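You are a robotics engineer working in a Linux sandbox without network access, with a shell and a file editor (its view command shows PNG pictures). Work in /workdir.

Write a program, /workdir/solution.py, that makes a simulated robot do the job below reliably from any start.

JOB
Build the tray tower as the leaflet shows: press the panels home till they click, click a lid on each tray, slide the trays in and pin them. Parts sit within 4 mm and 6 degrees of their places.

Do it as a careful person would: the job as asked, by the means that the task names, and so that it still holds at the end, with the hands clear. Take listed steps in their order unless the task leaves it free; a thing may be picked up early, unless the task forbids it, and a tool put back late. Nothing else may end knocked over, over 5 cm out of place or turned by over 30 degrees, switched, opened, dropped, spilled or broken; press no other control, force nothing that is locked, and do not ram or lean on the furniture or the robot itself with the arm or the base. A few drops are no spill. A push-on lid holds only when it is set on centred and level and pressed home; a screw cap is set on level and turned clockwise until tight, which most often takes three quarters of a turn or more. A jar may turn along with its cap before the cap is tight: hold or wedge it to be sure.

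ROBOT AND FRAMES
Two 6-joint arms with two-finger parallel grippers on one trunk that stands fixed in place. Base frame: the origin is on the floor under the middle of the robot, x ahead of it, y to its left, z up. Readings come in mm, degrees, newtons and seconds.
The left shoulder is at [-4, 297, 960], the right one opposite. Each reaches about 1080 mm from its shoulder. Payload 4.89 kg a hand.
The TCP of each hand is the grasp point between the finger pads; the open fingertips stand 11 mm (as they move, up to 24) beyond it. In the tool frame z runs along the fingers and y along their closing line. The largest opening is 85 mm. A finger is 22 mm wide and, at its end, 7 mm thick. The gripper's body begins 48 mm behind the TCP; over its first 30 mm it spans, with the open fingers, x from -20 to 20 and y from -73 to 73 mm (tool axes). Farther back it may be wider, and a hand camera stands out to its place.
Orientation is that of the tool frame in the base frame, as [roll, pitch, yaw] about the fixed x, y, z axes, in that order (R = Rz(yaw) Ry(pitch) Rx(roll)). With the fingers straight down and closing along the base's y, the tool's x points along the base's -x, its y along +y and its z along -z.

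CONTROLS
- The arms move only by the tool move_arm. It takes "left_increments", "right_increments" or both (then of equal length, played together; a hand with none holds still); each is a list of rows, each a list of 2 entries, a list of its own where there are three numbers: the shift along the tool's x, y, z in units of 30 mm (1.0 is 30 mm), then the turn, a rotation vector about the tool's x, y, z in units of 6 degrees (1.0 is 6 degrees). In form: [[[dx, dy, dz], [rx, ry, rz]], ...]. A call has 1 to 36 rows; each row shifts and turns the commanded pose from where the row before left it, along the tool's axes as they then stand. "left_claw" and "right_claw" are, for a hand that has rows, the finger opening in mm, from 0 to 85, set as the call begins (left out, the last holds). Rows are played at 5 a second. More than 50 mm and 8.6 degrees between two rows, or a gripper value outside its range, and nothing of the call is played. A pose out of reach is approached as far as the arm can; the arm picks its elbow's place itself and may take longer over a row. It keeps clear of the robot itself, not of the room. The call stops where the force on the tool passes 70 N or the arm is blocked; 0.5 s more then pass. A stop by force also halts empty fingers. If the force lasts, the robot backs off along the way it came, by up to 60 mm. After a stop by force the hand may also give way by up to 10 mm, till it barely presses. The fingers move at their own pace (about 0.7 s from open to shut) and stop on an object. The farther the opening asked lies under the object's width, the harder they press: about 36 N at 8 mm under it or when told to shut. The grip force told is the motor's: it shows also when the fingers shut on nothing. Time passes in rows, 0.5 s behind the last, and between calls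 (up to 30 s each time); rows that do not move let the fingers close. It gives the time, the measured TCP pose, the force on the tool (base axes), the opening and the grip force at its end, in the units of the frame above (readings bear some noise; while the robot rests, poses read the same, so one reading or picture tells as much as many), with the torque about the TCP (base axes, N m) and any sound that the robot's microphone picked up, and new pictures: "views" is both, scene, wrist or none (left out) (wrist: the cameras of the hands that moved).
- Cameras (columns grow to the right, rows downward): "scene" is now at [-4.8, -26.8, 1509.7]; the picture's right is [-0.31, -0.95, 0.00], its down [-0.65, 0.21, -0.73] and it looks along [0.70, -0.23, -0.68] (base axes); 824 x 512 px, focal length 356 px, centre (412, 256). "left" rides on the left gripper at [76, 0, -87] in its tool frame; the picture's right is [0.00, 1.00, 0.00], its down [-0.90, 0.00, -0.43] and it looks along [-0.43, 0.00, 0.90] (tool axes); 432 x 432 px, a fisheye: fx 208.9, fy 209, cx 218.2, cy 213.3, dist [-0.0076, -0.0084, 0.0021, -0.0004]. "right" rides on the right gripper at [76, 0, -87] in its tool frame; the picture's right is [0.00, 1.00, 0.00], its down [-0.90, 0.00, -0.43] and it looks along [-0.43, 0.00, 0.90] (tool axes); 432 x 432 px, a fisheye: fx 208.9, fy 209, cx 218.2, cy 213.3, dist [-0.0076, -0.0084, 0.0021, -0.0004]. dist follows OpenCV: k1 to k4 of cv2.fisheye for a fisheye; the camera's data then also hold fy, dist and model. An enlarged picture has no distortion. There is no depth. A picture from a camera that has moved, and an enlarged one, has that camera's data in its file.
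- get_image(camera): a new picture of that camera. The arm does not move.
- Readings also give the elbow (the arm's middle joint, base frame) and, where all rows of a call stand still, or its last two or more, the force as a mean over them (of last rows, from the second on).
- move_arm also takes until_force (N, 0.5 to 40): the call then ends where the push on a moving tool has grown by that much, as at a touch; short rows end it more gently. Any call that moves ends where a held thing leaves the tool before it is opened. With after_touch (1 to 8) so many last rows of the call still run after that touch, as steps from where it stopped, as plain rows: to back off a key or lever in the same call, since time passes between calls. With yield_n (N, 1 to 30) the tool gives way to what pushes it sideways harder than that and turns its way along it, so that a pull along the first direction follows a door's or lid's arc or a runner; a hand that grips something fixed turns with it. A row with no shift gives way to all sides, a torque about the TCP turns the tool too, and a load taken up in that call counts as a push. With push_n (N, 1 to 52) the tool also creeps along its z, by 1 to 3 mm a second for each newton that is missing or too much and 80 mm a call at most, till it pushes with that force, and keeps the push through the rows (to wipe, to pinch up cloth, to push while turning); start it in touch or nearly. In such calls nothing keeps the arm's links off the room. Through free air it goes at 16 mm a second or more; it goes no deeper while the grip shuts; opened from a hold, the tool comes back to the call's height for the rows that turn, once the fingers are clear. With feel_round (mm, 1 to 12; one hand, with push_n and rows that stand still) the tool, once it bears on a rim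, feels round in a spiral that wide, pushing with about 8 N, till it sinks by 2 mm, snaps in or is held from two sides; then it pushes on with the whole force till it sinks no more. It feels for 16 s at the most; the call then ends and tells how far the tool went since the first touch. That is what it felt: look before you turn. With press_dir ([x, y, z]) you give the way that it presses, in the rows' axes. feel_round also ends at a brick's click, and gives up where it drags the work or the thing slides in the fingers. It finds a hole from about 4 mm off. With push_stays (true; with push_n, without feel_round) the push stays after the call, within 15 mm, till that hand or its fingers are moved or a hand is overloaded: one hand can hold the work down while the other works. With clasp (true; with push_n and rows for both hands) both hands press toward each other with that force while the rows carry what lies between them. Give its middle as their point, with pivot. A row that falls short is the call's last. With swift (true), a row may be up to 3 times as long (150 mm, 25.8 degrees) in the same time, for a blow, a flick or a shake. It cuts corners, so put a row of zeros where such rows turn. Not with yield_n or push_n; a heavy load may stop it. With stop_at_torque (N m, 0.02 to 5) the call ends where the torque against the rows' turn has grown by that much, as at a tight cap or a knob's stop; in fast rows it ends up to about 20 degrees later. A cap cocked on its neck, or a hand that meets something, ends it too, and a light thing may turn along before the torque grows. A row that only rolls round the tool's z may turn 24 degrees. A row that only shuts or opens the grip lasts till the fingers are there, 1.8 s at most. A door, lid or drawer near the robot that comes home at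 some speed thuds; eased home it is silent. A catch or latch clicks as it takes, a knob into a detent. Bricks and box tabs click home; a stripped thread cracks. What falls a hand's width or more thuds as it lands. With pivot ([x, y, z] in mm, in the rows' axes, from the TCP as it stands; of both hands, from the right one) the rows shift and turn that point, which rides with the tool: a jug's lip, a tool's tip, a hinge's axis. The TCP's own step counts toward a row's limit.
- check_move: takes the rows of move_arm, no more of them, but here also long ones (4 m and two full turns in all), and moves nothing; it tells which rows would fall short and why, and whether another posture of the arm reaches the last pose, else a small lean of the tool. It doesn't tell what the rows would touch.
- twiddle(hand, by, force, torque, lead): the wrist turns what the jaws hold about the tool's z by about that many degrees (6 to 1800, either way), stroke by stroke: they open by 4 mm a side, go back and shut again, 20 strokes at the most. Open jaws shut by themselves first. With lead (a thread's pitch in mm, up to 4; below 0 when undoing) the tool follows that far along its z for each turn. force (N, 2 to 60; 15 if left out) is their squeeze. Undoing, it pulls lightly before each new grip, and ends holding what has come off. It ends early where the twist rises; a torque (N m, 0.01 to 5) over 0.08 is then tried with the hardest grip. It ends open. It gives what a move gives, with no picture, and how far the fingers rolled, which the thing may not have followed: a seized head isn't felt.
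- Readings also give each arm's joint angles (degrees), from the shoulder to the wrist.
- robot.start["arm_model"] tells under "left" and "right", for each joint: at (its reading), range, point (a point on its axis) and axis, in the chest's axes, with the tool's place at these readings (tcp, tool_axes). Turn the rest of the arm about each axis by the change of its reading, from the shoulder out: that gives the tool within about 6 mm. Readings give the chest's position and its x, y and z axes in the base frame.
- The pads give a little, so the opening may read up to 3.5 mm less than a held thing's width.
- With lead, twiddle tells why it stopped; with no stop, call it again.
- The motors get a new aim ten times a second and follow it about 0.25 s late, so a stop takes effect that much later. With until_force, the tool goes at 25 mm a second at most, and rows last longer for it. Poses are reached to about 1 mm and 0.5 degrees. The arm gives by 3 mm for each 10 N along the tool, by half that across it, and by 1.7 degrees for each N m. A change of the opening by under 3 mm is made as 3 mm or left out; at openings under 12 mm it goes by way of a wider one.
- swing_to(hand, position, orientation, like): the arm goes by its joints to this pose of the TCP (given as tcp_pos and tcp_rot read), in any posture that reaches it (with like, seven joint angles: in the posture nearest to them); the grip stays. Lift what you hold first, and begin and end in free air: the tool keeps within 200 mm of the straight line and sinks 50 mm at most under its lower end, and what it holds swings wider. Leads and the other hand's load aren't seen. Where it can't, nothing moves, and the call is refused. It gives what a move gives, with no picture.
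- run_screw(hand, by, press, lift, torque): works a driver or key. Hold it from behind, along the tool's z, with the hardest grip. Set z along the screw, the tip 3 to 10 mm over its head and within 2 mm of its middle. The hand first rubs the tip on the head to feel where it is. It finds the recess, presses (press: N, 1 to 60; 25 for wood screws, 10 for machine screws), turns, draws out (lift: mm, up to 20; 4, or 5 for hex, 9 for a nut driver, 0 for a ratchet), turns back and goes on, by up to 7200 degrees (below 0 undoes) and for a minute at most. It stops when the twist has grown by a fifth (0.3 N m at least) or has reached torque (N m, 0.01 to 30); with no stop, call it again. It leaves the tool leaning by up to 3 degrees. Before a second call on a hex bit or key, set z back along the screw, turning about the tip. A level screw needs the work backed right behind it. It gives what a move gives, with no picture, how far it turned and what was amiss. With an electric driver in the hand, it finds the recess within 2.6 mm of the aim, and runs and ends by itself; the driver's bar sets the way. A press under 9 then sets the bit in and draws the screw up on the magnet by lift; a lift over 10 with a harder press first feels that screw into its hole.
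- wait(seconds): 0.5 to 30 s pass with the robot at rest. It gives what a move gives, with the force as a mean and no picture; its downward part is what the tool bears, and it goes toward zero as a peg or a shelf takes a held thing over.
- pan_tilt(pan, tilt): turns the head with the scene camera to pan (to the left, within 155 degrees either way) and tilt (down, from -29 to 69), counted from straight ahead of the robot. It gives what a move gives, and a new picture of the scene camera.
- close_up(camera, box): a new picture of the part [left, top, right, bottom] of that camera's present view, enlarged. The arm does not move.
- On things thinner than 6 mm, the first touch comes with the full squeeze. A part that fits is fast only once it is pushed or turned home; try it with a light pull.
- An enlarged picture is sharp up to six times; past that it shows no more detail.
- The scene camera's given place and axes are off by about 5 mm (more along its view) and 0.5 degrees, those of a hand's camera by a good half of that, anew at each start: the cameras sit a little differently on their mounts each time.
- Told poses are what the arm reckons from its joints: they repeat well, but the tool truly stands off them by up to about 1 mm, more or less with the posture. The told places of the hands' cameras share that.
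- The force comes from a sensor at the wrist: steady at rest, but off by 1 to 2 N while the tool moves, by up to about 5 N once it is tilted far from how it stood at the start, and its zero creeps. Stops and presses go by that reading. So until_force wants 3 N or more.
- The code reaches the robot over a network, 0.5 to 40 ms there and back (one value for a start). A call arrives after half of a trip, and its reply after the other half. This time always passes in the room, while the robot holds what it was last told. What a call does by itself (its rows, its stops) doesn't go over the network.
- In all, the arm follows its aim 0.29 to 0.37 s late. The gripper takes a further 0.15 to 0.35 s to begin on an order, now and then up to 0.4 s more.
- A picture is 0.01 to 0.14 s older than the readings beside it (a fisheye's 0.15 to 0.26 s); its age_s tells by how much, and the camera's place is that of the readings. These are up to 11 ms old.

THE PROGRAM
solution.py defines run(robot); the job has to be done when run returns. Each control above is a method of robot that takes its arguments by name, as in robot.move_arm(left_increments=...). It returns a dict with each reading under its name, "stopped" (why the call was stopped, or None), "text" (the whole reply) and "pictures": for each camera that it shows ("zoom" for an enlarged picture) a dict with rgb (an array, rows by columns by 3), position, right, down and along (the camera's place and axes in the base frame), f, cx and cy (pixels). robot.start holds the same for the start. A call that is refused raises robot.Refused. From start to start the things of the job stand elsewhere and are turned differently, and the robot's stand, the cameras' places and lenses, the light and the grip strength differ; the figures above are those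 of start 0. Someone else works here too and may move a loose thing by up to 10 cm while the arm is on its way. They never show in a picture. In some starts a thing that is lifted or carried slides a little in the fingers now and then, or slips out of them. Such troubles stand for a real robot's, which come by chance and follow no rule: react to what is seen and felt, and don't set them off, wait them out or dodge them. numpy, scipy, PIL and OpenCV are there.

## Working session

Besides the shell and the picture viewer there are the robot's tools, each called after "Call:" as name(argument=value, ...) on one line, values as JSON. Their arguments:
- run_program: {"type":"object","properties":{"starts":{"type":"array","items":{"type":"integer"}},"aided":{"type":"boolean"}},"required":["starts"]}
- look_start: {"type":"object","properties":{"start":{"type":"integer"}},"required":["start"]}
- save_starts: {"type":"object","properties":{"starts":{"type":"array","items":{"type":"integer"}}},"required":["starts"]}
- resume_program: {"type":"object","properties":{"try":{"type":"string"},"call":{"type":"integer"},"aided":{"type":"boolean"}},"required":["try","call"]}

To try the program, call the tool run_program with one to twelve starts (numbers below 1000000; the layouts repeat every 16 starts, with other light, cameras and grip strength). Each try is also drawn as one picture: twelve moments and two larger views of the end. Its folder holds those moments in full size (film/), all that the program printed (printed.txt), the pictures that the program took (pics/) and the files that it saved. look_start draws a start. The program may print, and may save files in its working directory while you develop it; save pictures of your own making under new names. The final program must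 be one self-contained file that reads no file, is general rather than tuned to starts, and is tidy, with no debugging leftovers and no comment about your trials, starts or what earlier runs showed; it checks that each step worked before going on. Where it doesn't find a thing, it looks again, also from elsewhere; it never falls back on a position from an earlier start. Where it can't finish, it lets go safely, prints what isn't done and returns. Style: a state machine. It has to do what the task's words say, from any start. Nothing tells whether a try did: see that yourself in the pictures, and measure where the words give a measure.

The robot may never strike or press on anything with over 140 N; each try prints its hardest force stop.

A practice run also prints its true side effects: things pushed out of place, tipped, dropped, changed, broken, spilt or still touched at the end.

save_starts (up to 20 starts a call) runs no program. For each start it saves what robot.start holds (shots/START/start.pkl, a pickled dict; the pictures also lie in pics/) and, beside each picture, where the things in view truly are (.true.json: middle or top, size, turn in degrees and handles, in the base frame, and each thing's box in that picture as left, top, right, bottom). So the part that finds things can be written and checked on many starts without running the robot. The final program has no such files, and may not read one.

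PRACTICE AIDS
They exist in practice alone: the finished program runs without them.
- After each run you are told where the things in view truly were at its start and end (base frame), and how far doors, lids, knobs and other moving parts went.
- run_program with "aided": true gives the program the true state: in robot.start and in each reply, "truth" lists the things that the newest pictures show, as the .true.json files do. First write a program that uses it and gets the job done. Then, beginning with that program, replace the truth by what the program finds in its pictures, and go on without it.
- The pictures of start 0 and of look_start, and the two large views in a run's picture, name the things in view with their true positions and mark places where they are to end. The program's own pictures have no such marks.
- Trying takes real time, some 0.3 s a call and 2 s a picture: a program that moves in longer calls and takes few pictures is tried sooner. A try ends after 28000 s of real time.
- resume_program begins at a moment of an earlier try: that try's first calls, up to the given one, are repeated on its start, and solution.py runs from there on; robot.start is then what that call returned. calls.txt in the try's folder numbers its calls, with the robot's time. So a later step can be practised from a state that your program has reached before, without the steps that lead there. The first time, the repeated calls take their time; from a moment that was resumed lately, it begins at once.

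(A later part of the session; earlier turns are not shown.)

Call:
run_program(starts=[24,25,26,27,28,29,30,31], aided=true)

```text
start 24: the program ran to its end; ended at 13 s after 6 calls; force stops 0; side effects: none; picture: runs/012_start24/film.png
truly, at the start (base frame, mm): tower base middle [823.0, -122.0, 749.0], turned 87.0 degrees; green drill tray middle [656.0, -430.0, 747.0], turned -89.0 degrees; yellow drill tray middle [618.0, -249.0, 747.0], turned 74.0 degrees; red drill tray middle [649.0, -530.0, 747.0], turned 61.0 degrees; blue drill tray middle [638.0, -354.0, 747.0], turned -90.0 degrees; locking pin middle [613.0, 85.0, 815.0], turned -88.0 degrees; teal tower side middle [835.0, 154.0, 822.0], turned -89.0 degrees; tower back middle [836.0, 71.0, 822.0], turned -89.0 degrees; purple tower side middle [836.0, -11.0, 822.0], turned -89.0 degrees; tower top middle [629.0, -83.0, 754.0], turned -164.0 degrees; tray lid middle [914.0, -417.0, 747.0], turned -95.0 degrees; tray lid middle [801.0, -249.0, 747.0], turned -80.0 degrees; tray lid middle [976.0, -521.0, 747.0], turned -30.0 degrees; tray lid middle [795.0, -359.0, 747.0], turned -68.0 degrees; pin block middle [613.0, 85.0, 762.0], turned -88.0 degrees; panel rack middle [836.0, 71.0, 749.0], turned -89.0 degrees
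truly, at the end (base frame, mm): tower base middle [823.0, -122.0, 749.0], turned 87.0 degrees; green drill tray middle [656.0, -430.0, 747.0], turned -89.0 degrees; yellow drill tray middle [618.0, -249.0, 747.0], turned 74.0 degrees; red drill tray middle [649.0, -530.0, 747.0], turned 61.0 degrees; blue drill tray middle [638.0, -354.0, 747.0], turned -90.0 degrees; locking pin middle [613.0, 85.0, 815.0], turned -88.0 degrees; teal tower side middle [835.0, 154.0, 822.0], turned -89.0 degrees; tower back middle [836.0, 71.0, 822.0], turned -89.0 degrees; purple tower side middle [836.0, -11.0, 822.0], turned -89.0 degrees; tower top middle [629.0, -83.0, 754.0], turned -164.0 degrees; tray lid middle [914.0, -417.0, 747.0], turned -95.0 degrees; tray lid middle [801.0, -249.0, 747.0], turned -80.0 degrees; tray lid middle [976.0, -521.0, 747.0], turned -30.0 degrees; tray lid middle [795.0, -359.0, 747.0], turned -68.0 degrees
table [ 482.02565223 -588.86202897  740.        ] -0.49999999999999933 1.4340086
table [ 487.6880003 -591.1556782  740.       ] 1.3772375016053533e-16 1.695327

start 25: the program ran to its end; ended at 13 s after 6 calls; force stops 0; side effects: none; picture: runs/012_start25/film.png
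truly, at the start (base frame, mm): tower base middle [819.0, -205.0, 749.0], turned 19.0 degrees; green drill tray middle [747.0, -448.0, 747.0], turned -89.0 degrees; yellow drill tray middle [678.0, -215.0, 747.0], turned 8.0 degrees; red drill tray middle [605.0, -446.0, 747.0], turned -105.0 degrees; blue drill tray middle [630.0, -341.0, 747.0], turned -113.0 degrees; locking pin middle [611.0, 106.0, 815.0], turned -107.0 degrees; teal tower side middle [811.0, 110.0, 822.0], turned -103.0 degrees; tower back middle [792.0, 30.0, 822.0], turned -103.0 degrees; purple tower side middle [773.0, -51.0, 822.0], turned -103.0 degrees; tower top middle [593.0, -28.0, 754.0], turned -23.0 degrees; tray lid middle [954.0, -541.0, 747.0], turned 3.0 degrees; tray lid middle [573.0, -165.0, 747.0], turned 90.0 degrees; tray lid middle [864.0, -540.0, 747.0], turned -174.0 degrees; tray lid middle [826.0, -351.0, 747.0], turned -88.0 degrees; pin block middle [611.0, 106.0, 762.0], turned -107.0 degrees; panel rack middle [792.0, 30.0, 749.0], turned -103.0 degrees
truly, at the end (base frame, mm): tower base middle [819.0, -205.0, 749.0], turned 19.0 degrees; green drill tray middle [747.0, -448.0, 747.0], turned -89.0 degrees; yellow drill tray middle [678.0, -215.0, 747.0], turned 8.0 degrees; red drill tray middle [605.0, -446.0, 747.0], turned -105.0 degrees; blue drill tray middle [630.0, -341.0, 747.0], turned -113.0 degrees; locking pin middle [611.0, 106.0, 815.0], turned -107.0 degrees; teal tower side middle [811.0, 110.0, 822.0], turned -103.0 degrees; tower back middle [792.0, 30.0, 822.0], turned -103.0 degrees; purple tower side middle [773.0, -51.0, 822.0], turned -103.0 degrees; tower top middle [593.0, -28.0, 754.0], turned -23.0 degrees; tray lid middle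 [954.0, -541.0, 747.0], turned 3.0 degrees; tray lid middle [573.0, -165.0, 747.0], turned 90.0 degrees; tray lid middle [864.0, -540.0, 747.0], turned -174.0 degrees; tray lid middle [826.0, -351.0, 747.0], turned -88.0 degrees; leaflet middle [1044.0, -230.0, 873.0], turned -82.0 degrees
table [ 486.03773168 -594.15260951  740.        ] 0.09999999999999964 1.3300755
table [ 486.03773168 -594.15260951  740.        ] 0.09999999999999964 1.6422528

start 26: the program ran to its end; ended at 12 s after 6 calls; force stops 0; side effects: none; picture: runs/012_start26/film.png
truly, at the start (base frame, mm): tower base middle [814.0, -170.0, 749.0], turned 7.0 degrees; green drill tray middle [684.0, -442.0, 747.0], turned -92.0 degrees; yellow drill tray middle [567.0, -221.0, 747.0], turned 96.0 degrees; red drill tray middle [590.0, -539.0, 747.0], turned -119.0 degrees; blue drill tray middle [654.0, -331.0, 747.0], turned 4.0 degrees; locking pin middle [670.0, 142.0, 815.0], turned -66.0 degrees; teal tower side middle [832.0, 155.0, 822.0], turned -102.0 degrees; tower back middle [814.0, 75.0, 822.0], turned -102.0 degrees; purple tower side middle [796.0, -6.0, 822.0], turned -102.0 degrees; tower top middle [590.0, 9.0, 754.0], turned -100.0 degrees; tray lid middle [868.0, -392.0, 747.0], turned -14.0 degrees; tray lid middle [748.0, -334.0, 747.0], turned -79.0 degrees; tray lid middle [883.0, -503.0, 747.0], turned -102.0 degrees; tray lid middle [654.0, -122.0, 747.0], turned 153.0 degrees; pin block middle [670.0, 142.0, 762.0], turned -66.0 degrees; panel rack middle [814.0, 75.0, 749.0], turned -102.0 degrees
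truly, at the end (base frame, mm): tower base middle [814.0, -170.0, 749.0], turned 7.0 degrees; green drill tray middle [684.0, -442.0, 747.0], turned -92.0 degrees; yellow drill tray middle [567.0, -221.0, 747.0], turned 96.0 degrees; red drill tray middle [590.0, -539.0, 747.0], turned -119.0 degrees; blue drill tray middle [654.0, -331.0, 747.0], turned 4.0 degrees; locking pin middle [670.0, 142.0, 815.0], turned -66.0 degrees; teal tower side middle [832.0, 155.0, 822.0], turned -102.0 degrees; tower back middle [814.0, 75.0, 822.0], turned -102.0 degrees; purple tower side middle [796.0, -6.0, 822.0], turned -102.0 degrees; tower top middle [590.0, 9.0, 754.0], turned -100.0 degrees; tray lid middle [868.0, -392.0, 747.0], turned -14.0 degrees; tray lid middle [748.0, -334.0, 747.0], turned -79.0 degrees; tray lid middle [883.0, -503.0, 747.0], turned -102.0 degrees; tray lid middle [654.0, -122.0, 747.0], turned 153.0 degrees
table [ 500.08776961 -584.11330595  740.        ] 0.5000000000000001 1.1952198
table [ 500.39681449 -591.35693794  740.        ] 1.0 1.4138386

start 27: the program ran to its end; ended at 13 s after 6 calls; force stops 0; side effects: none; picture: runs/012_start27/film.png
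truly, at the start (base frame, mm): tower base middle [773.0, -217.0, 749.0], turned -75.0 degrees; green drill tray middle [675.0, -535.0, 747.0], turned -104.0 degrees; yellow drill tray middle [852.0, -349.0, 747.0], turned 101.0 degrees; red drill tray middle [720.0, -654.0, 747.0], turned 64.0 degrees; blue drill tray middle [684.0, -406.0, 747.0], turned 9.0 degrees; locking pin middle [624.0, 49.0, 815.0], turned -52.0 degrees; teal tower side middle [797.0, 78.0, 822.0], turned -77.0 degrees; tower back middle [816.0, -2.0, 822.0], turned -77.0 degrees; purple tower side middle [835.0, -83.0, 822.0], turned -77.0 degrees; tower top middle [603.0, -102.0, 754.0], turned -158.0 degrees; tray lid middle [824.0, -524.0, 747.0], turned -86.0 degrees; tray lid middle [575.0, -301.0, 747.0], turned 85.0 degrees; tray lid middle [968.0, -532.0, 747.0], turned 8.0 degrees; tray lid middle [878.0, -429.0, 747.0], turned -91.0 degrees; pin block middle [624.0, 49.0, 762.0], turned -52.0 degrees; panel rack middle [816.0, -2.0, 749.0], turned -77.0 degrees
truly, at the end (base frame, mm): tower base middle [773.0, -217.0, 749.0], turned -75.0 degrees; green drill tray middle [675.0, -535.0, 747.0], turned -104.0 degrees; yellow drill tray middle [852.0, -349.0, 747.0], turned 101.0 degrees; red drill tray middle [720.0, -654.0, 747.0], turned 64.0 degrees; blue drill tray middle [684.0, -406.0, 747.0], turned 9.0 degrees; locking pin middle [624.0, 49.0, 815.0], turned -52.0 degrees; teal tower side middle [797.0, 78.0, 822.0], turned -77.0 degrees; tower back middle [816.0, -2.0, 822.0], turned -77.0 degrees; purple tower side middle [835.0, -83.0, 822.0], turned -77.0 degrees; tower top middle [603.0, -102.0, 754.0], turned -158.0 degrees; tray lid middle [824.0, -524.0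, 747.0], turned -86.0 degrees; tray lid middle [575.0, -301.0, 747.0], turned 85.0 degrees; tray lid middle [968.0, -532.0, 747.0], turned 8.0 degrees; tray lid middle [878.0, -429.0, 747.0], turned -91.0 degrees
table [ 486.22469857 -690.68565243  740.        ] 0.49999999999999983 1.2503917
table [ 480.89142153 -688.39634745  740.        ] 3.249907854840656e-16 1.6004449

start 28: the program ran to its end; ended at 13 s after 6 calls; force stops 0; side effects: none; picture: runs/012_start28/film.png
truly, at the start (base frame, mm): tower base middle [786.0, -127.0, 749.0], turned -76.0 degrees; green drill tray middle [754.0, -422.0, 747.0], turned -91.0 degrees; yellow drill tray middle [679.0, -255.0, 747.0], turned 90.0 degrees; red drill tray middle [795.0, -514.0, 747.0], turned -75.0 degrees; blue drill tray middle [767.0, -333.0, 747.0], turned -85.0 degrees; locking pin middle [701.0, 119.0, 815.0], turned -76.0 degrees; teal tower side middle [839.0, 179.0, 822.0], turned -82.0 degrees; tower back middle [850.0, 97.0, 822.0], turned -82.0 degrees; purple tower side middle [862.0, 15.0, 822.0], turned -82.0 degrees; tower top middle [626.0, -30.0, 754.0], turned -86.0 degrees; tray lid middle [990.0, -505.0, 747.0], turned 2.0 degrees; tray lid middle [899.0, -257.0, 747.0], turned -105.0 degrees; tray lid middle [635.0, -412.0, 747.0], turned 170.0 degrees; tray lid middle [912.0, -359.0, 747.0], turned -10.0 degrees; pin block middle [701.0, 119.0, 762.0], turned -76.0 degrees; panel rack middle [850.0, 97.0, 749.0], turned -82.0 degrees
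truly, at the end (base frame, mm): tower base middle [786.0, -127.0, 749.0], turned -76.0 degrees; green drill tray middle [754.0, -422.0, 747.0], turned -91.0 degrees; yellow drill tray middle [679.0, -255.0, 747.0], turned 90.0 degrees; red drill tray middle [795.0, -514.0, 747.0], turned -75.0 degrees; blue drill tray middle [767.0, -333.0, 747.0], turned -85.0 degrees; locking pin middle [701.0, 119.0, 815.0], turned -76.0 degrees; teal tower side middle [839.0, 179.0, 822.0], turned -82.0 degrees; tower back middle [850.0, 97.0, 822.0], turned -82.0 degrees; purple tower side middle [862.0, 15.0, 822.0], turned -82.0 degrees; tower top middle [626.0, -30.0, 754.0], turned -86.0 degrees; tray lid middle [990.0, -505.0, 747.0], turned 2.0 degrees; tray lid middle [899.0, -257.0, 747.0], turned -105.0 degrees; tray lid middle [635.0, -412.0, 747.0], turned 170.0 degrees; tray lid middle [912.0, -359.0, 747.0], turned -10.0 degrees
table [ 569.91698383 -590.41636922  740.        ] 0.4999999999999997 1.1283783
table [ 569.87335115 -585.41655961  740.        ] 0.4999999999999997 1.2187483

start 29: the program ran to its end; ended at 13 s after 6 calls; force stops 0; side effects: none; picture: runs/012_start29/film.png
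truly, at the start (base frame, mm): tower base middle [717.0, -252.0, 749.0], turned -93.0 degrees; green drill tray middle [601.0, -532.0, 747.0], turned 95.0 degrees; yellow drill tray middle [697.0, -362.0, 747.0], turned -93.0 degrees; red drill tray middle [635.0, -628.0, 747.0], turned 77.0 degrees; blue drill tray middle [660.0, -445.0, 747.0], turned -92.0 degrees; locking pin middle [644.0, 31.0, 815.0], turned -85.0 degrees; teal tower side middle [817.0, 28.0, 822.0], turned -90.0 degrees; tower back middle [817.0, -55.0, 822.0], turned -90.0 degrees; purple tower side middle [816.0, -137.0, 822.0], turned -90.0 degrees; tower top middle [639.0, -79.0, 754.0], turned 113.0 degrees; tray lid middle [811.0, -491.0, 747.0], turned -111.0 degrees; tray lid middle [843.0, -396.0, 747.0], turned -89.0 degrees; tray lid middle [812.0, -591.0, 747.0], turned -64.0 degrees; tray lid middle [569.0, -344.0, 747.0], turned 33.0 degrees; pin block middle [643.0, 31.0, 762.0], turned -85.0 degrees; panel rack middle [817.0, -55.0, 749.0], turned -90.0 degrees
truly, at the end (base frame, mm): tower base middle [717.0, -252.0, 749.0], turned -93.0 degrees; green drill tray middle [601.0, -532.0, 747.0], turned 95.0 degrees; yellow drill tray middle [697.0, -362.0, 747.0], turned -93.0 degrees; red drill tray middle [635.0, -628.0, 747.0], turned 77.0 degrees; blue drill tray middle [660.0, -445.0, 747.0], turned -92.0 degrees; locking pin middle [644.0, 31.0, 815.0], turned -85.0 degrees; teal tower side middle [817.0, 28.0, 822.0], turned -90.0 degrees; tower back middle [817.0, -55.0, 822.0], turned -90.0 degrees; purple tower side middle [816.0, -137.0, 822.0], turned -90.0 degrees; tower top middle [639.0, -79.0, 754.0], turned 113.0 degrees; tray lid middle [811.0,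 -491.0, 747.0], turned -111.0 degrees; tray lid middle [843.0, -396.0, 747.0], turned -89.0 degrees; tray lid middle [812.0, -591.0, 747.0], turned -64.0 degrees; tray lid middle [569.0, -344.0, 747.0], turned 33.0 degrees
table [ 487.14602357 -680.36680706  740.        ] 1.3167799825147138e-16 1.5165622
table [ 487.14602357 -680.36680706  740.        ] 1.3167799825147138e-16 1.6616092

start 30: the program ran to its end; ended at 12 s after 6 calls; force stops 0; side effects: none; picture: runs/012_start30/film.png
truly, at the start (base frame, mm): tower base middle [694.0, -191.0, 749.0], turned -100.0 degrees; green drill tray middle [585.0, -503.0, 747.0], turned -86.0 degrees; yellow drill tray middle [667.0, -315.0, 747.0], turned -90.0 degrees; red drill tray middle [626.0, -579.0, 747.0], turned -89.0 degrees; blue drill tray middle [616.0, -402.0, 747.0], turned 105.0 degrees; locking pin middle [650.0, 102.0, 815.0], turned -54.0 degrees; teal tower side middle [785.0, 125.0, 822.0], turned -81.0 degrees; tower back middle [799.0, 44.0, 822.0], turned -81.0 degrees; purple tower side middle [812.0, -38.0, 822.0], turned -81.0 degrees; tower top middle [625.0, -21.0, 754.0], turned -78.0 degrees; tray lid middle [809.0, -487.0, 747.0], turned -81.0 degrees; tray lid middle [845.0, -309.0, 747.0], turned -92.0 degrees; tray lid middle [769.0, -583.0, 747.0], turned -76.0 degrees; tray lid middle [771.0, -396.0, 747.0], turned -79.0 degrees; pin block middle [650.0, 102.0, 762.0], turned -54.0 degrees; panel rack middle [799.0, 44.0, 749.0], turned -81.0 degrees
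truly, at the end (base frame, mm): tower base middle [694.0, -191.0, 749.0], turned -100.0 degrees; green drill tray middle [585.0, -503.0, 747.0], turned -86.0 degrees; yellow drill tray middle [667.0, -315.0, 747.0], turned -90.0 degrees; red drill tray middle [626.0, -579.0, 747.0], turned -89.0 degrees; blue drill tray middle [616.0, -402.0, 747.0], turned 105.0 degrees; locking pin middle [650.0, 102.0, 815.0], turned -54.0 degrees; teal tower side middle [785.0, 125.0, 822.0], turned -81.0 degrees; tower back middle [799.0, 44.0, 822.0], turned -81.0 degrees; purple tower side middle [812.0, -38.0, 822.0], turned -81.0 degrees; tower top middle [625.0, -21.0, 754.0], turned -78.0 degrees; tray lid middle [809.0, -487.0, 747.0], turned -81.0 degrees; tray lid middle [845.0, -309.0, 747.0], turned -92.0 degrees; tray lid middle [769.0, -583.0, 747.0], turned -76.0 degrees; tray lid middle [771.0, -396.0, 747.0], turned -79.0 degrees
table [ 486.62326421 -629.93872617  740.        ] 0.5999999999999996 1.4549729
table [ 486.06756415 -627.60770677  740.        ] 0.09999999999999963 1.6655648

start 31: the program ran to its end; ended at 7 s after 3 calls; force stops 0; side effects: none; picture: runs/012_start31/film.png
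truly, at the start (base frame, mm): tower base middle [693.0, 564.0, 749.0], turned -42.0 degrees; green drill tray middle [815.0, 270.0, 747.0], turned -45.0 degrees; yellow drill tray middle [674.0, 319.0, 747.0], turned -1.0 degrees; red drill tray middle [818.0, 146.0, 747.0], turned 142.0 degrees; blue drill tray middle [1038.0, 433.0, 747.0], turned 50.0 degrees; locking pin middle [392.0, 578.0, 815.0], turned -79.0 degrees; teal tower side middle [480.0, 791.0, 822.0], turned -30.0 degrees; tower back middle [552.0, 750.0, 822.0], turned -30.0 degrees; purple tower side middle [624.0, 710.0, 822.0], turned -30.0 degrees; tower top middle [498.0, 499.0, 754.0], turned 113.0 degrees; tray lid middle [873.0, 413.0, 747.0], turned -62.0 degrees; tray lid middle [774.0, 451.0, 747.0], turned -55.0 degrees; tray lid middle [940.0, 271.0, 747.0], turned -18.0 degrees; tray lid middle [599.0, 422.0, 747.0], turned -5.0 degrees; pin block middle [392.0, 578.0, 762.0], turned -79.0 degrees; panel rack middle [552.0, 750.0, 749.0], turned -30.0 degrees
truly, at the end (base frame, mm): tower base middle [693.0, 564.0, 749.0], turned -42.0 degrees; green drill tray middle [815.0, 270.0, 747.0], turned -45.0 degrees; yellow drill tray middle [674.0, 319.0, 747.0], turned -1.0 degrees; red drill tray middle [818.0, 146.0, 747.0], turned 142.0 degrees; blue drill tray middle [1038.0, 433.0, 747.0], turned 50.0 degrees; locking pin middle [392.0, 578.0, 815.0], turned -79.0 degrees; teal tower side middle [480.0, 791.0, 822.0], turned -30.0 degrees; tower back middle [552.0, 750.0, 822.0], turned -30.0 degrees; purple tower side middle [624.0, 710.0, 822.0], turned -30.0 degrees; tower top middle [498.0, 499.0, 754.0], turned 113.0 degrees; tray lid middle [873.0, 413.0, 747.0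], turned -62.0 degrees; tray lid middle [774.0, 451.0, 747.0], turned -55.0 degrees; tray lid middle [940.0, 271.0, 747.0], turned -18.0 degrees; tray lid middle [599.0, 422.0, 747.0], turned -5.0 degrees; pin block middle [392.0, 578.0, 762.0], turned -79.0 degrees; panel rack middle [552.0, 750.0, 749.0], turned -30.0 degrees
table [808.66281611  46.3329645  740.        ] 45.20000000000001 1.1601985
left the left hand finds no clear way [ 195.3951681   796.25230758 1150.        ] 68.98027423978814
table [799.53808576  47.83632132 740.        ] 44.2 1.1398352
the right hand finds no clear way
```

```bash
cd /workdir && ls -la . src dev && cat build.sh && wc -l src/*.py
```

```text
.:
total 3316
drwxr-xr-x  8 agent agent    4096 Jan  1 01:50 .
drwxr-xr-x 22 root  root     4096 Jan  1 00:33 ..
-rwxr-xr-x  1 agent agent     158 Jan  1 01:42 build.sh
drwxr-xr-x  2 agent agent    4096 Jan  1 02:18 dev
-rw-r--r--  1 agent agent 1661198 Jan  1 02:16 m0.png
-rw-r--r--  1 agent agent 1630450 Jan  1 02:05 m1.png
drwxr-xr-x  2 agent agent    4096 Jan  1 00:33 pics
drwxr-xr-x 27 agent agent    4096 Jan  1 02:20 runs
drwxr-xr-x 18 agent agent    4096 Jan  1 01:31 shots
-rw-r--r--  1 agent agent   45162 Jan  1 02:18 solution.py
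drwxr-xr-x  2 agent agent    4096 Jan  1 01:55 src
drwxr-xr-x  3 agent agent    4096 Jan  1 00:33 start0
-rw-r--r--  1 agent agent    1262 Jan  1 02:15 t.py
-rw-r--r--  1 agent agent     810 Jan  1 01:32 tab.py

dev:
total 128
drwxr-xr-x 2 agent agent  4096 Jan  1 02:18 .
drwxr-xr-x 8 agent agent  4096 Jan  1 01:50 ..
-rw-r--r-- 1 agent agent 43347 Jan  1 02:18 S.py
-rw-r--r-- 1 agent agent  1815 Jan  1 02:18 c1.py
-rw-r--r-- 1 agent agent  2025 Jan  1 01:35 e1.py
-rw-r--r-- 1 agent agent  2226 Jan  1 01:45 e2.py
-rw-r--r-- 1 agent agent  1670 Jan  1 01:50 e3.py
-rw-r--r-- 1 agent agent  3250 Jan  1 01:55 e4.py
-rw-r--r-- 1 agent agent  5340 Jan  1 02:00 e5.py
-rw-r--r-- 1 agent agent  2034 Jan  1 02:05 e6.py
-rw-r--r-- 1 agent agent  3899 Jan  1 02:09 e7.py
-rw-r--r-- 1 agent agent  3105 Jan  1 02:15 meas.py
-rw-r--r-- 1 agent agent   954 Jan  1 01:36 mont.py
-rw-r--r-- 1 agent agent  1658 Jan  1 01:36 rect.py
-rw-r--r-- 1 agent agent   838 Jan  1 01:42 show.py
-rw-r--r-- 1 agent agent  2714 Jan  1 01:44 tables.pkl
-rw-r--r-- 1 agent agent   586 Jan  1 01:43 util.py
-rw-r--r-- 1 agent agent  3486 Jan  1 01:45 x2.py
-rw-r--r-- 1 agent agent  3650 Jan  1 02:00 x3.py
-rw-r--r-- 1 agent agent   922 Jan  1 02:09 x4.py
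-rw-r--r-- 1 agent agent  3261 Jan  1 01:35 xlib.py

src:
total 60
drwxr-xr-x 2 agent agent  4096 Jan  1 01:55 .
drwxr-xr-x 8 agent agent  4096 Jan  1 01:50 ..
-rw-r--r-- 1 agent agent  3855 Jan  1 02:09 a_geometry.py
-rw-r--r-- 1 agent agent  7427 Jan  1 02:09 b_parts.py
-rw-r--r-- 1 agent agent 10112 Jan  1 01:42 c_vision.py
-rw-r--r-- 1 agent agent  4750 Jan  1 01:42 d_arm.py
-rw-r--r-- 1 agent agent  2945 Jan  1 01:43 e_survey.py
-rw-r--r-- 1 agent agent 14258 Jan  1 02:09 f_motion.py
#!/bin/bash
# build.sh [extra files]: concatenates src/*.py (+ extras) into solution.py
cd /workdir; cat src/*.py "$@" > solution.py; cat src/*.py > dev/S.py
  127 src/a_geometry.py
  175 src/b_parts.py
  194 src/c_vision.py
   85 src/d_arm.py
   55 src/e_survey.py
  303 src/f_motion.py
  939 total
```

```bash
cd /workdir && cat src/a_geometry.py src/b_parts.py
```

```text
"""Builds the tray tower: back, sides, top, four lidded trays and the locking pin.

Lengths are in mm, angles in degrees, forces in N. A pose is a 4 x 4 matrix.
"""
import copy
import itertools

import cv2
import numpy as np
from scipy.optimize import least_squares
from scipy.spatial.transform import Rotation

# ---------------------------------------------------------------- geometry

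EYE = np.eye(4)
AXES = np.eye(3)


def pose(rotation=AXES, position=(0, 0, 0)):
    matrix = np.eye(4)
    matrix[:3, :3] = rotation
    matrix[:3, 3] = position
    return matrix


def shift(x=0.0, y=0.0, z=0.0):
    return pose(position=(x, y, z))


def turn(axis, degrees):
    c, s = np.cos(np.radians(degrees)), np.sin(np.radians(degrees))
    i, j = {"x": (1, 2), "y": (2, 0), "z": (0, 1)}[axis]
    matrix = np.eye(4)
    matrix[i, i] = matrix[j, j] = c
    matrix[j, i], matrix[i, j] = s, -s
    return matrix


inv = np.linalg.inv


def squared(matrix):
    """The same pose, rid of rounding errors."""
    return pose(Rotation.from_matrix(matrix[:3, :3]).as_matrix(), matrix[:3, 3])


def apply(matrix, points):
    return np.asarray(points, float) @ matrix[:3, :3].T + matrix[:3, 3]


def from_twist(twist):
    """The pose for three shifts and a rotation vector."""
    return pose(Rotation.from_rotvec(twist[3:], degrees=True).as_matrix(), twist[:3])


def to_twist(matrix):
    return np.r_[matrix[:3, 3], Rotation.from_matrix(matrix[:3, :3]).as_rotvec(degrees=True)]


def difference(a, b):
    """The distance and the angle between two poses."""
    twist = to_twist(inv(a) @ b)
    return np.linalg.norm(twist[:3]), np.linalg.norm(twist[3:])


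def heading(matrix):
    return np.degrees(np.arctan2(matrix[1, 0], matrix[0, 0]))


def slant(matrix):
    """How far a part's z axis is from the vertical."""
    return np.degrees(np.arccos(np.clip(matrix[2, 2], -1, 1)))


def flat(x, y, z, yaw):
    return shift(x, y, z) @ turn("z", yaw)


def wrap(degrees):
    return (degrees + 180) % 360 - 180


def unit(vectors):
    vectors = np.asarray(vectors, float)
    return vectors / np.maximum(np.linalg.norm(vectors, axis=-1, keepdims=True), 1e-9)


def dot(a, b):
    return np.sum(a * b, axis=-1)


def pointing(yaw, lean=0.0):
    """A tool turned so that its camera trails the heading yaw and its fingers lean ahead."""
    return turn("z", yaw) @ turn("y", 180 - lean)


class Box:
    def __init__(self, xs, ys, zs, frame=EYE):
        limits = np.sort(np.array([xs, ys, zs], float), axis=1)
        self.half = (limits[:, 1] - limits[:, 0]) / 2
        self.frame = frame @ pose(position=limits.mean(axis=1))

    def placed(self, frame, grow=0.0):
        return Box(*[(-h, h) for h in np.maximum(self.half + grow, 0.01)], frame @ self.frame)

    def local(self, points):
        return (points - self.frame[:3, 3]) @ self.frame[:3, :3]

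    def distance(self, points):
        """From each point to the box; below zero inside it."""
        over = np.abs(self.local(points)) - self.half
        return np.linalg.norm(np.maximum(over, 0), axis=-1) + np.minimum(over.max(axis=-1), 0)

    def crossed(self, starts, ends):
        """Which of the straight lines run through the box."""
        a = self.local(starts)
        way = self.local(ends) - a
        way = np.where(np.abs(way) < 1e-9, 1e-9, way)
        low, high = (-self.half - a) / way, (self.half - a) / way
        enter, leave = np.minimum(low, high).max(axis=-1), np.maximum(low, high).min(axis=-1)
        return np.maximum(enter, 0) < np.minimum(leave, 1)

    def wire(self, spacing):
        """Points along the twelve edges."""
        ticks = [np.linspace(-1, 1, max(2, int(np.ceil(2 * h / spacing)) + 1)) for h in self.half]
        grid = np.array(list(itertools.product(*ticks)))
        return apply(self.frame, grid[(np.abs(grid) == 1).sum(axis=1) >= 2] * self.half)


# ---------------------------------------------------------------- the parts

UP = AXES[2]
TINTS = {  # weights on log RGB that tell a part from what lies round it
    "white": (0.0, 0.3, 0.7), "wood": (0.5, 0.6, -0.1), "black": (-0.4, -0.3, -0.3),
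    "grey": (-2.0, 0.0, 2.0), "teal": (-1.0, 0.7, 0.3), "purple": (0.3, -1.2, 0.9),
    "green": (-0.8, 1.1, -0.3), "yellow": (0.5, 0.5, -1.0), "red": (1.0, -0.7, -0.3),
    "blue": (-0.8, 0.0, 0.8),
}


class Shape:
    """A part's solid boxes, and points on those of its edges that show in pictures."""

    def __init__(self):
        self.boxes = []
        self.rows = []

    def edge(self, start, end, face_a, face_b, tint, outline_only=False):
        start, end = np.array(start, float), np.array(end, float)
        count = max(2, int(np.linalg.norm(end - start) / 2.5))
        for share in (np.arange(count) + 0.5) / count:
            self.point(start + share * (end - start), end - start, face_a, face_b, tint, outline_only)

    def point(self, place, tangent, face_a, face_b, tint, outline_only=False):
        self.rows.append(np.r_[place, unit(tangent), face_a, face_b, TINTS[tint], outline_only])

    def rectangle(self, xs, ys, z, tint, trim=0.7, face=UP, sense=1, outline_only=False):
        """The rim of a level face; sense -1 makes it the rim of a hole."""
        for side in (0, 1):
            out = (2 * side - 1) * sense
            self.edge((xs[side], ys[0] + trim, z), (xs[side], ys[1] - trim, z), face, (out, 0, 0), tint, outline_only)
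            self.edge((xs[0] + trim, ys[side], z), (xs[1] - trim, ys[side], z), face, (0, out, 0), tint, outline_only)

    def block(self, xs, ys, zs, tint, radius=0.0, outline_only=False):
        """A solid box whose upright corners may be rounded."""
        self.boxes.append(Box(xs, ys, zs))
        self.rectangle(xs, ys, zs[1], tint, radius + 0.7, outline_only=outline_only)
        self.rectangle(xs, ys, zs[0], tint, radius + 0.7, face=-UP, outline_only=True)
        if not radius:
            for i, j in itertools.product((0, 1), repeat=2):
                self.edge((xs[i], ys[j], zs[0] + 0.7), (xs[i], ys[j], zs[1] - 0.7),
                          (2 * i - 1, 0, 0), (0, 2 * j - 1, 0), tint, outline_only)

    def circle(self, centre, radius, tint, sense=1, painted=False):
        for angle in np.linspace(0, 2 * np.pi, 16, endpoint=False):
            out = np.array([np.cos(angle), np.sin(angle), 0])
            side = 0.01 * out - UP if painted else sense * out
            self.point(np.array(centre) + radius * out, np.cross(UP, out), UP, side, tint)

    def done(self):
        table = np.array(self.rows)
        self.points, self.tangents, self.face_a, self.face_b, self.tints = np.split(table[:, :15], 5, axis=1)
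        self.outline_only = table[:, 15] > 0
        self.wire = np.vstack([box.wire(12) for box in self.boxes])
        self.centre = (self.wire.min(axis=0) + self.wire.max(axis=0)) / 2
        self.radius = np.linalg.norm(self.wire - self.centre, axis=1).max()
        return self


def around(middle, half):
    return middle - half, middle + half


BASE_HEIGHT = 18.0
PANEL_HEIGHT = 132.0     # between the shoulders
FOOT_TAB = 11.5
HEAD_TAB = 7.5
PANEL_X = 31.0
PIN_Y = -52.0
TRAY_HOLE_Y = -62.5
TRAY_HEIGHT = 14.0
LID_LIP = 3.8
LID_PLATE = 6.0
LID_HEIGHT = 14.5
TOP_PLATE = 8.0
TOP_HEIGHT = 28.0
RAILS = (4.0, 36.0, 68.0, 100.0)   # their upper faces, over the base
PIN_LENGTH = 140.0
PIN_HEAD = 16.0


def base_shape():
    """Origin under its middle; the trays enter from -y, the purple side stands at +x."""
    shape = Shape()
    shape.block((-60, 60), (-80, 80), (0, BASE_HEIGHT), "white", radius=10)
    for xs, ys in ((around(0, 20.4), around(58.5, 3.4)), (around(PANEL_X, 3.4), around(10, 30.4)),
                   (around(-PANEL_X, 3.4), around(-15, 12.4)), (around(-PANEL_X, 3.4), around(35, 12.4))):
        shape.rectangle(xs, ys, BASE_HEIGHT - 0.8, "white", sense=-1)
    shape.circle((47, 10, BASE_HEIGHT), 5, "purple", painted=True)
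    shape.circle((-47, 10, BASE_HEIGHT), 5, "teal", painted=True)
    return shape.done()


def panel_shape(half_width, tint, tabs, rail_side=0):
    """Origin in the middle of the lower shoulder; x runs through the panel."""
    shape = Shape()
    shape.block((-3, 3), (-half_width, half_width), (0, PANEL_HEIGHT), tint)
    shape.boxes.append(Box((-3, 3), (-15, 15), (PANEL_HEIGHT, PANEL_HEIGHT + HEAD_TAB)))
    shape.boxes += [Box((-3, 3), ys, (-FOOT_TAB, 0)) for ys in tabs]
    for rail in RAILS if rail_side else ():
        shape.block(sorted((3 * rail_side, 8 * rail_side)), (4 - half_width, half_width), (rail - 4, rail), tint,
                    outline_only=True)
    return shape.done()


def top_shape():
    """Origin on its underside, midway between the side slots."""
    shape = Shape()
    shape.block((-41.7, 41.7), (-44.8, 53.8), (0, TOP_PLATE), "white", radius=4)
    for xs, ys in ((around(0, 15.4), around(48.5, 3.4)), (around(PANEL_X, 3.4), around(0, 15.4)),
                   (around(-PANEL_X, 3.4), around(0, 15.4))):
        shape.rectangle(xs, ys, TOP_PLATE, "white", sense=-1)
    shape.boxes.append(Box((-7, 7), (-22, 22), (TOP_PLATE, TOP_HEIGHT)))
    return shape.done()


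def tray_shape(tint):
    """Origin under the middle of its body; the handle points to -y."""
    shape = Shape()
    shape.block((-27, 27), (-44, 44), (0, TRAY_HEIGHT), tint, radius=4, outline_only=True)
    shape.block((-13, 13), (-74, -44), (0, TRAY_HEIGHT), tint, outline_only=True)
    shape.circle((0, TRAY_HOLE_Y, TRAY_HEIGHT - 1.5), 4.5, tint, sense=-1)
    return shape.done()


def lid_shape():
    """Origin under its middle."""
    shape = Shape()
    shape.block((-27, 27), (-44, 44), (LID_LIP, LID_PLATE), "white", radius=4, outline_only=True)
    shape.boxes += [Box((-24, 24), (-41, 41), (0, LID_LIP)), Box((-6, 6), (-18, 18), (LID_PLATE, LID_HEIGHT))]
    return shape.done()


def rack_shape():
    shape = Shape()
    shape.block((-110, 110), (-55, 55), (0, 18), "wood", radius=6)
    return shape.done()


def pin_block_shape():
    shape = Shape()
    shape.block((-30, 30), (-30, 30), (0, 45), "wood", radius=5)
    return shape.done()


def pin_shape():
    """Origin at its tip."""
    shape = Shape()
    shape.boxes += [Box((-2, 2), (-2, 2), (0, PIN_LENGTH - PIN_HEAD)),
                    Box((-6.3, 6.3), (-6.3, 6.3), (PIN_LENGTH - PIN_HEAD, PIN_LENGTH))]
    shape.circle((0, 0, PIN_LENGTH - 1), 9, "black")
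    return shape.done()


TRAYS = ("green", "yellow", "red", "blue")   # from the bottom up, as in the leaflet
PANELS = ("back", "purple", "teal")
SHAPES = {
    "base": base_shape(), "top": top_shape(), "lid": lid_shape(), "rack": rack_shape(),
    "block": pin_block_shape(), "pin": pin_shape(),
    "back": panel_shape(34, "grey", [(-20, 20)]),
    "purple": panel_shape(45, "purple", [(-30, 30)], rail_side=-1),
    "teal": panel_shape(45, "teal", [(-37, -13), (13, 37)], rail_side=1),
    **{colour: tray_shape(colour) for colour in TRAYS},
}
IN_RACK = {"back": flat(0, 0, 18, 90), "purple": flat(85, 0, 18, 0), "teal": flat(-85, 0, 18, 0)}
IN_TOWER = {
    "back": flat(0, 58.5, BASE_HEIGHT, 90),
    "purple": flat(PANEL_X, 10, BASE_HEIGHT, 0),
    "teal": flat(-PANEL_X, 10, BASE_HEIGHT, 0),
    "top": shift(0, 10, BASE_HEIGHT + PANEL_HEIGHT),
    **{colour: shift(0, PIN_Y - TRAY_HOLE_Y, BASE_HEIGHT + rail) for colour, rail in zip(TRAYS, RAILS)},
}
```

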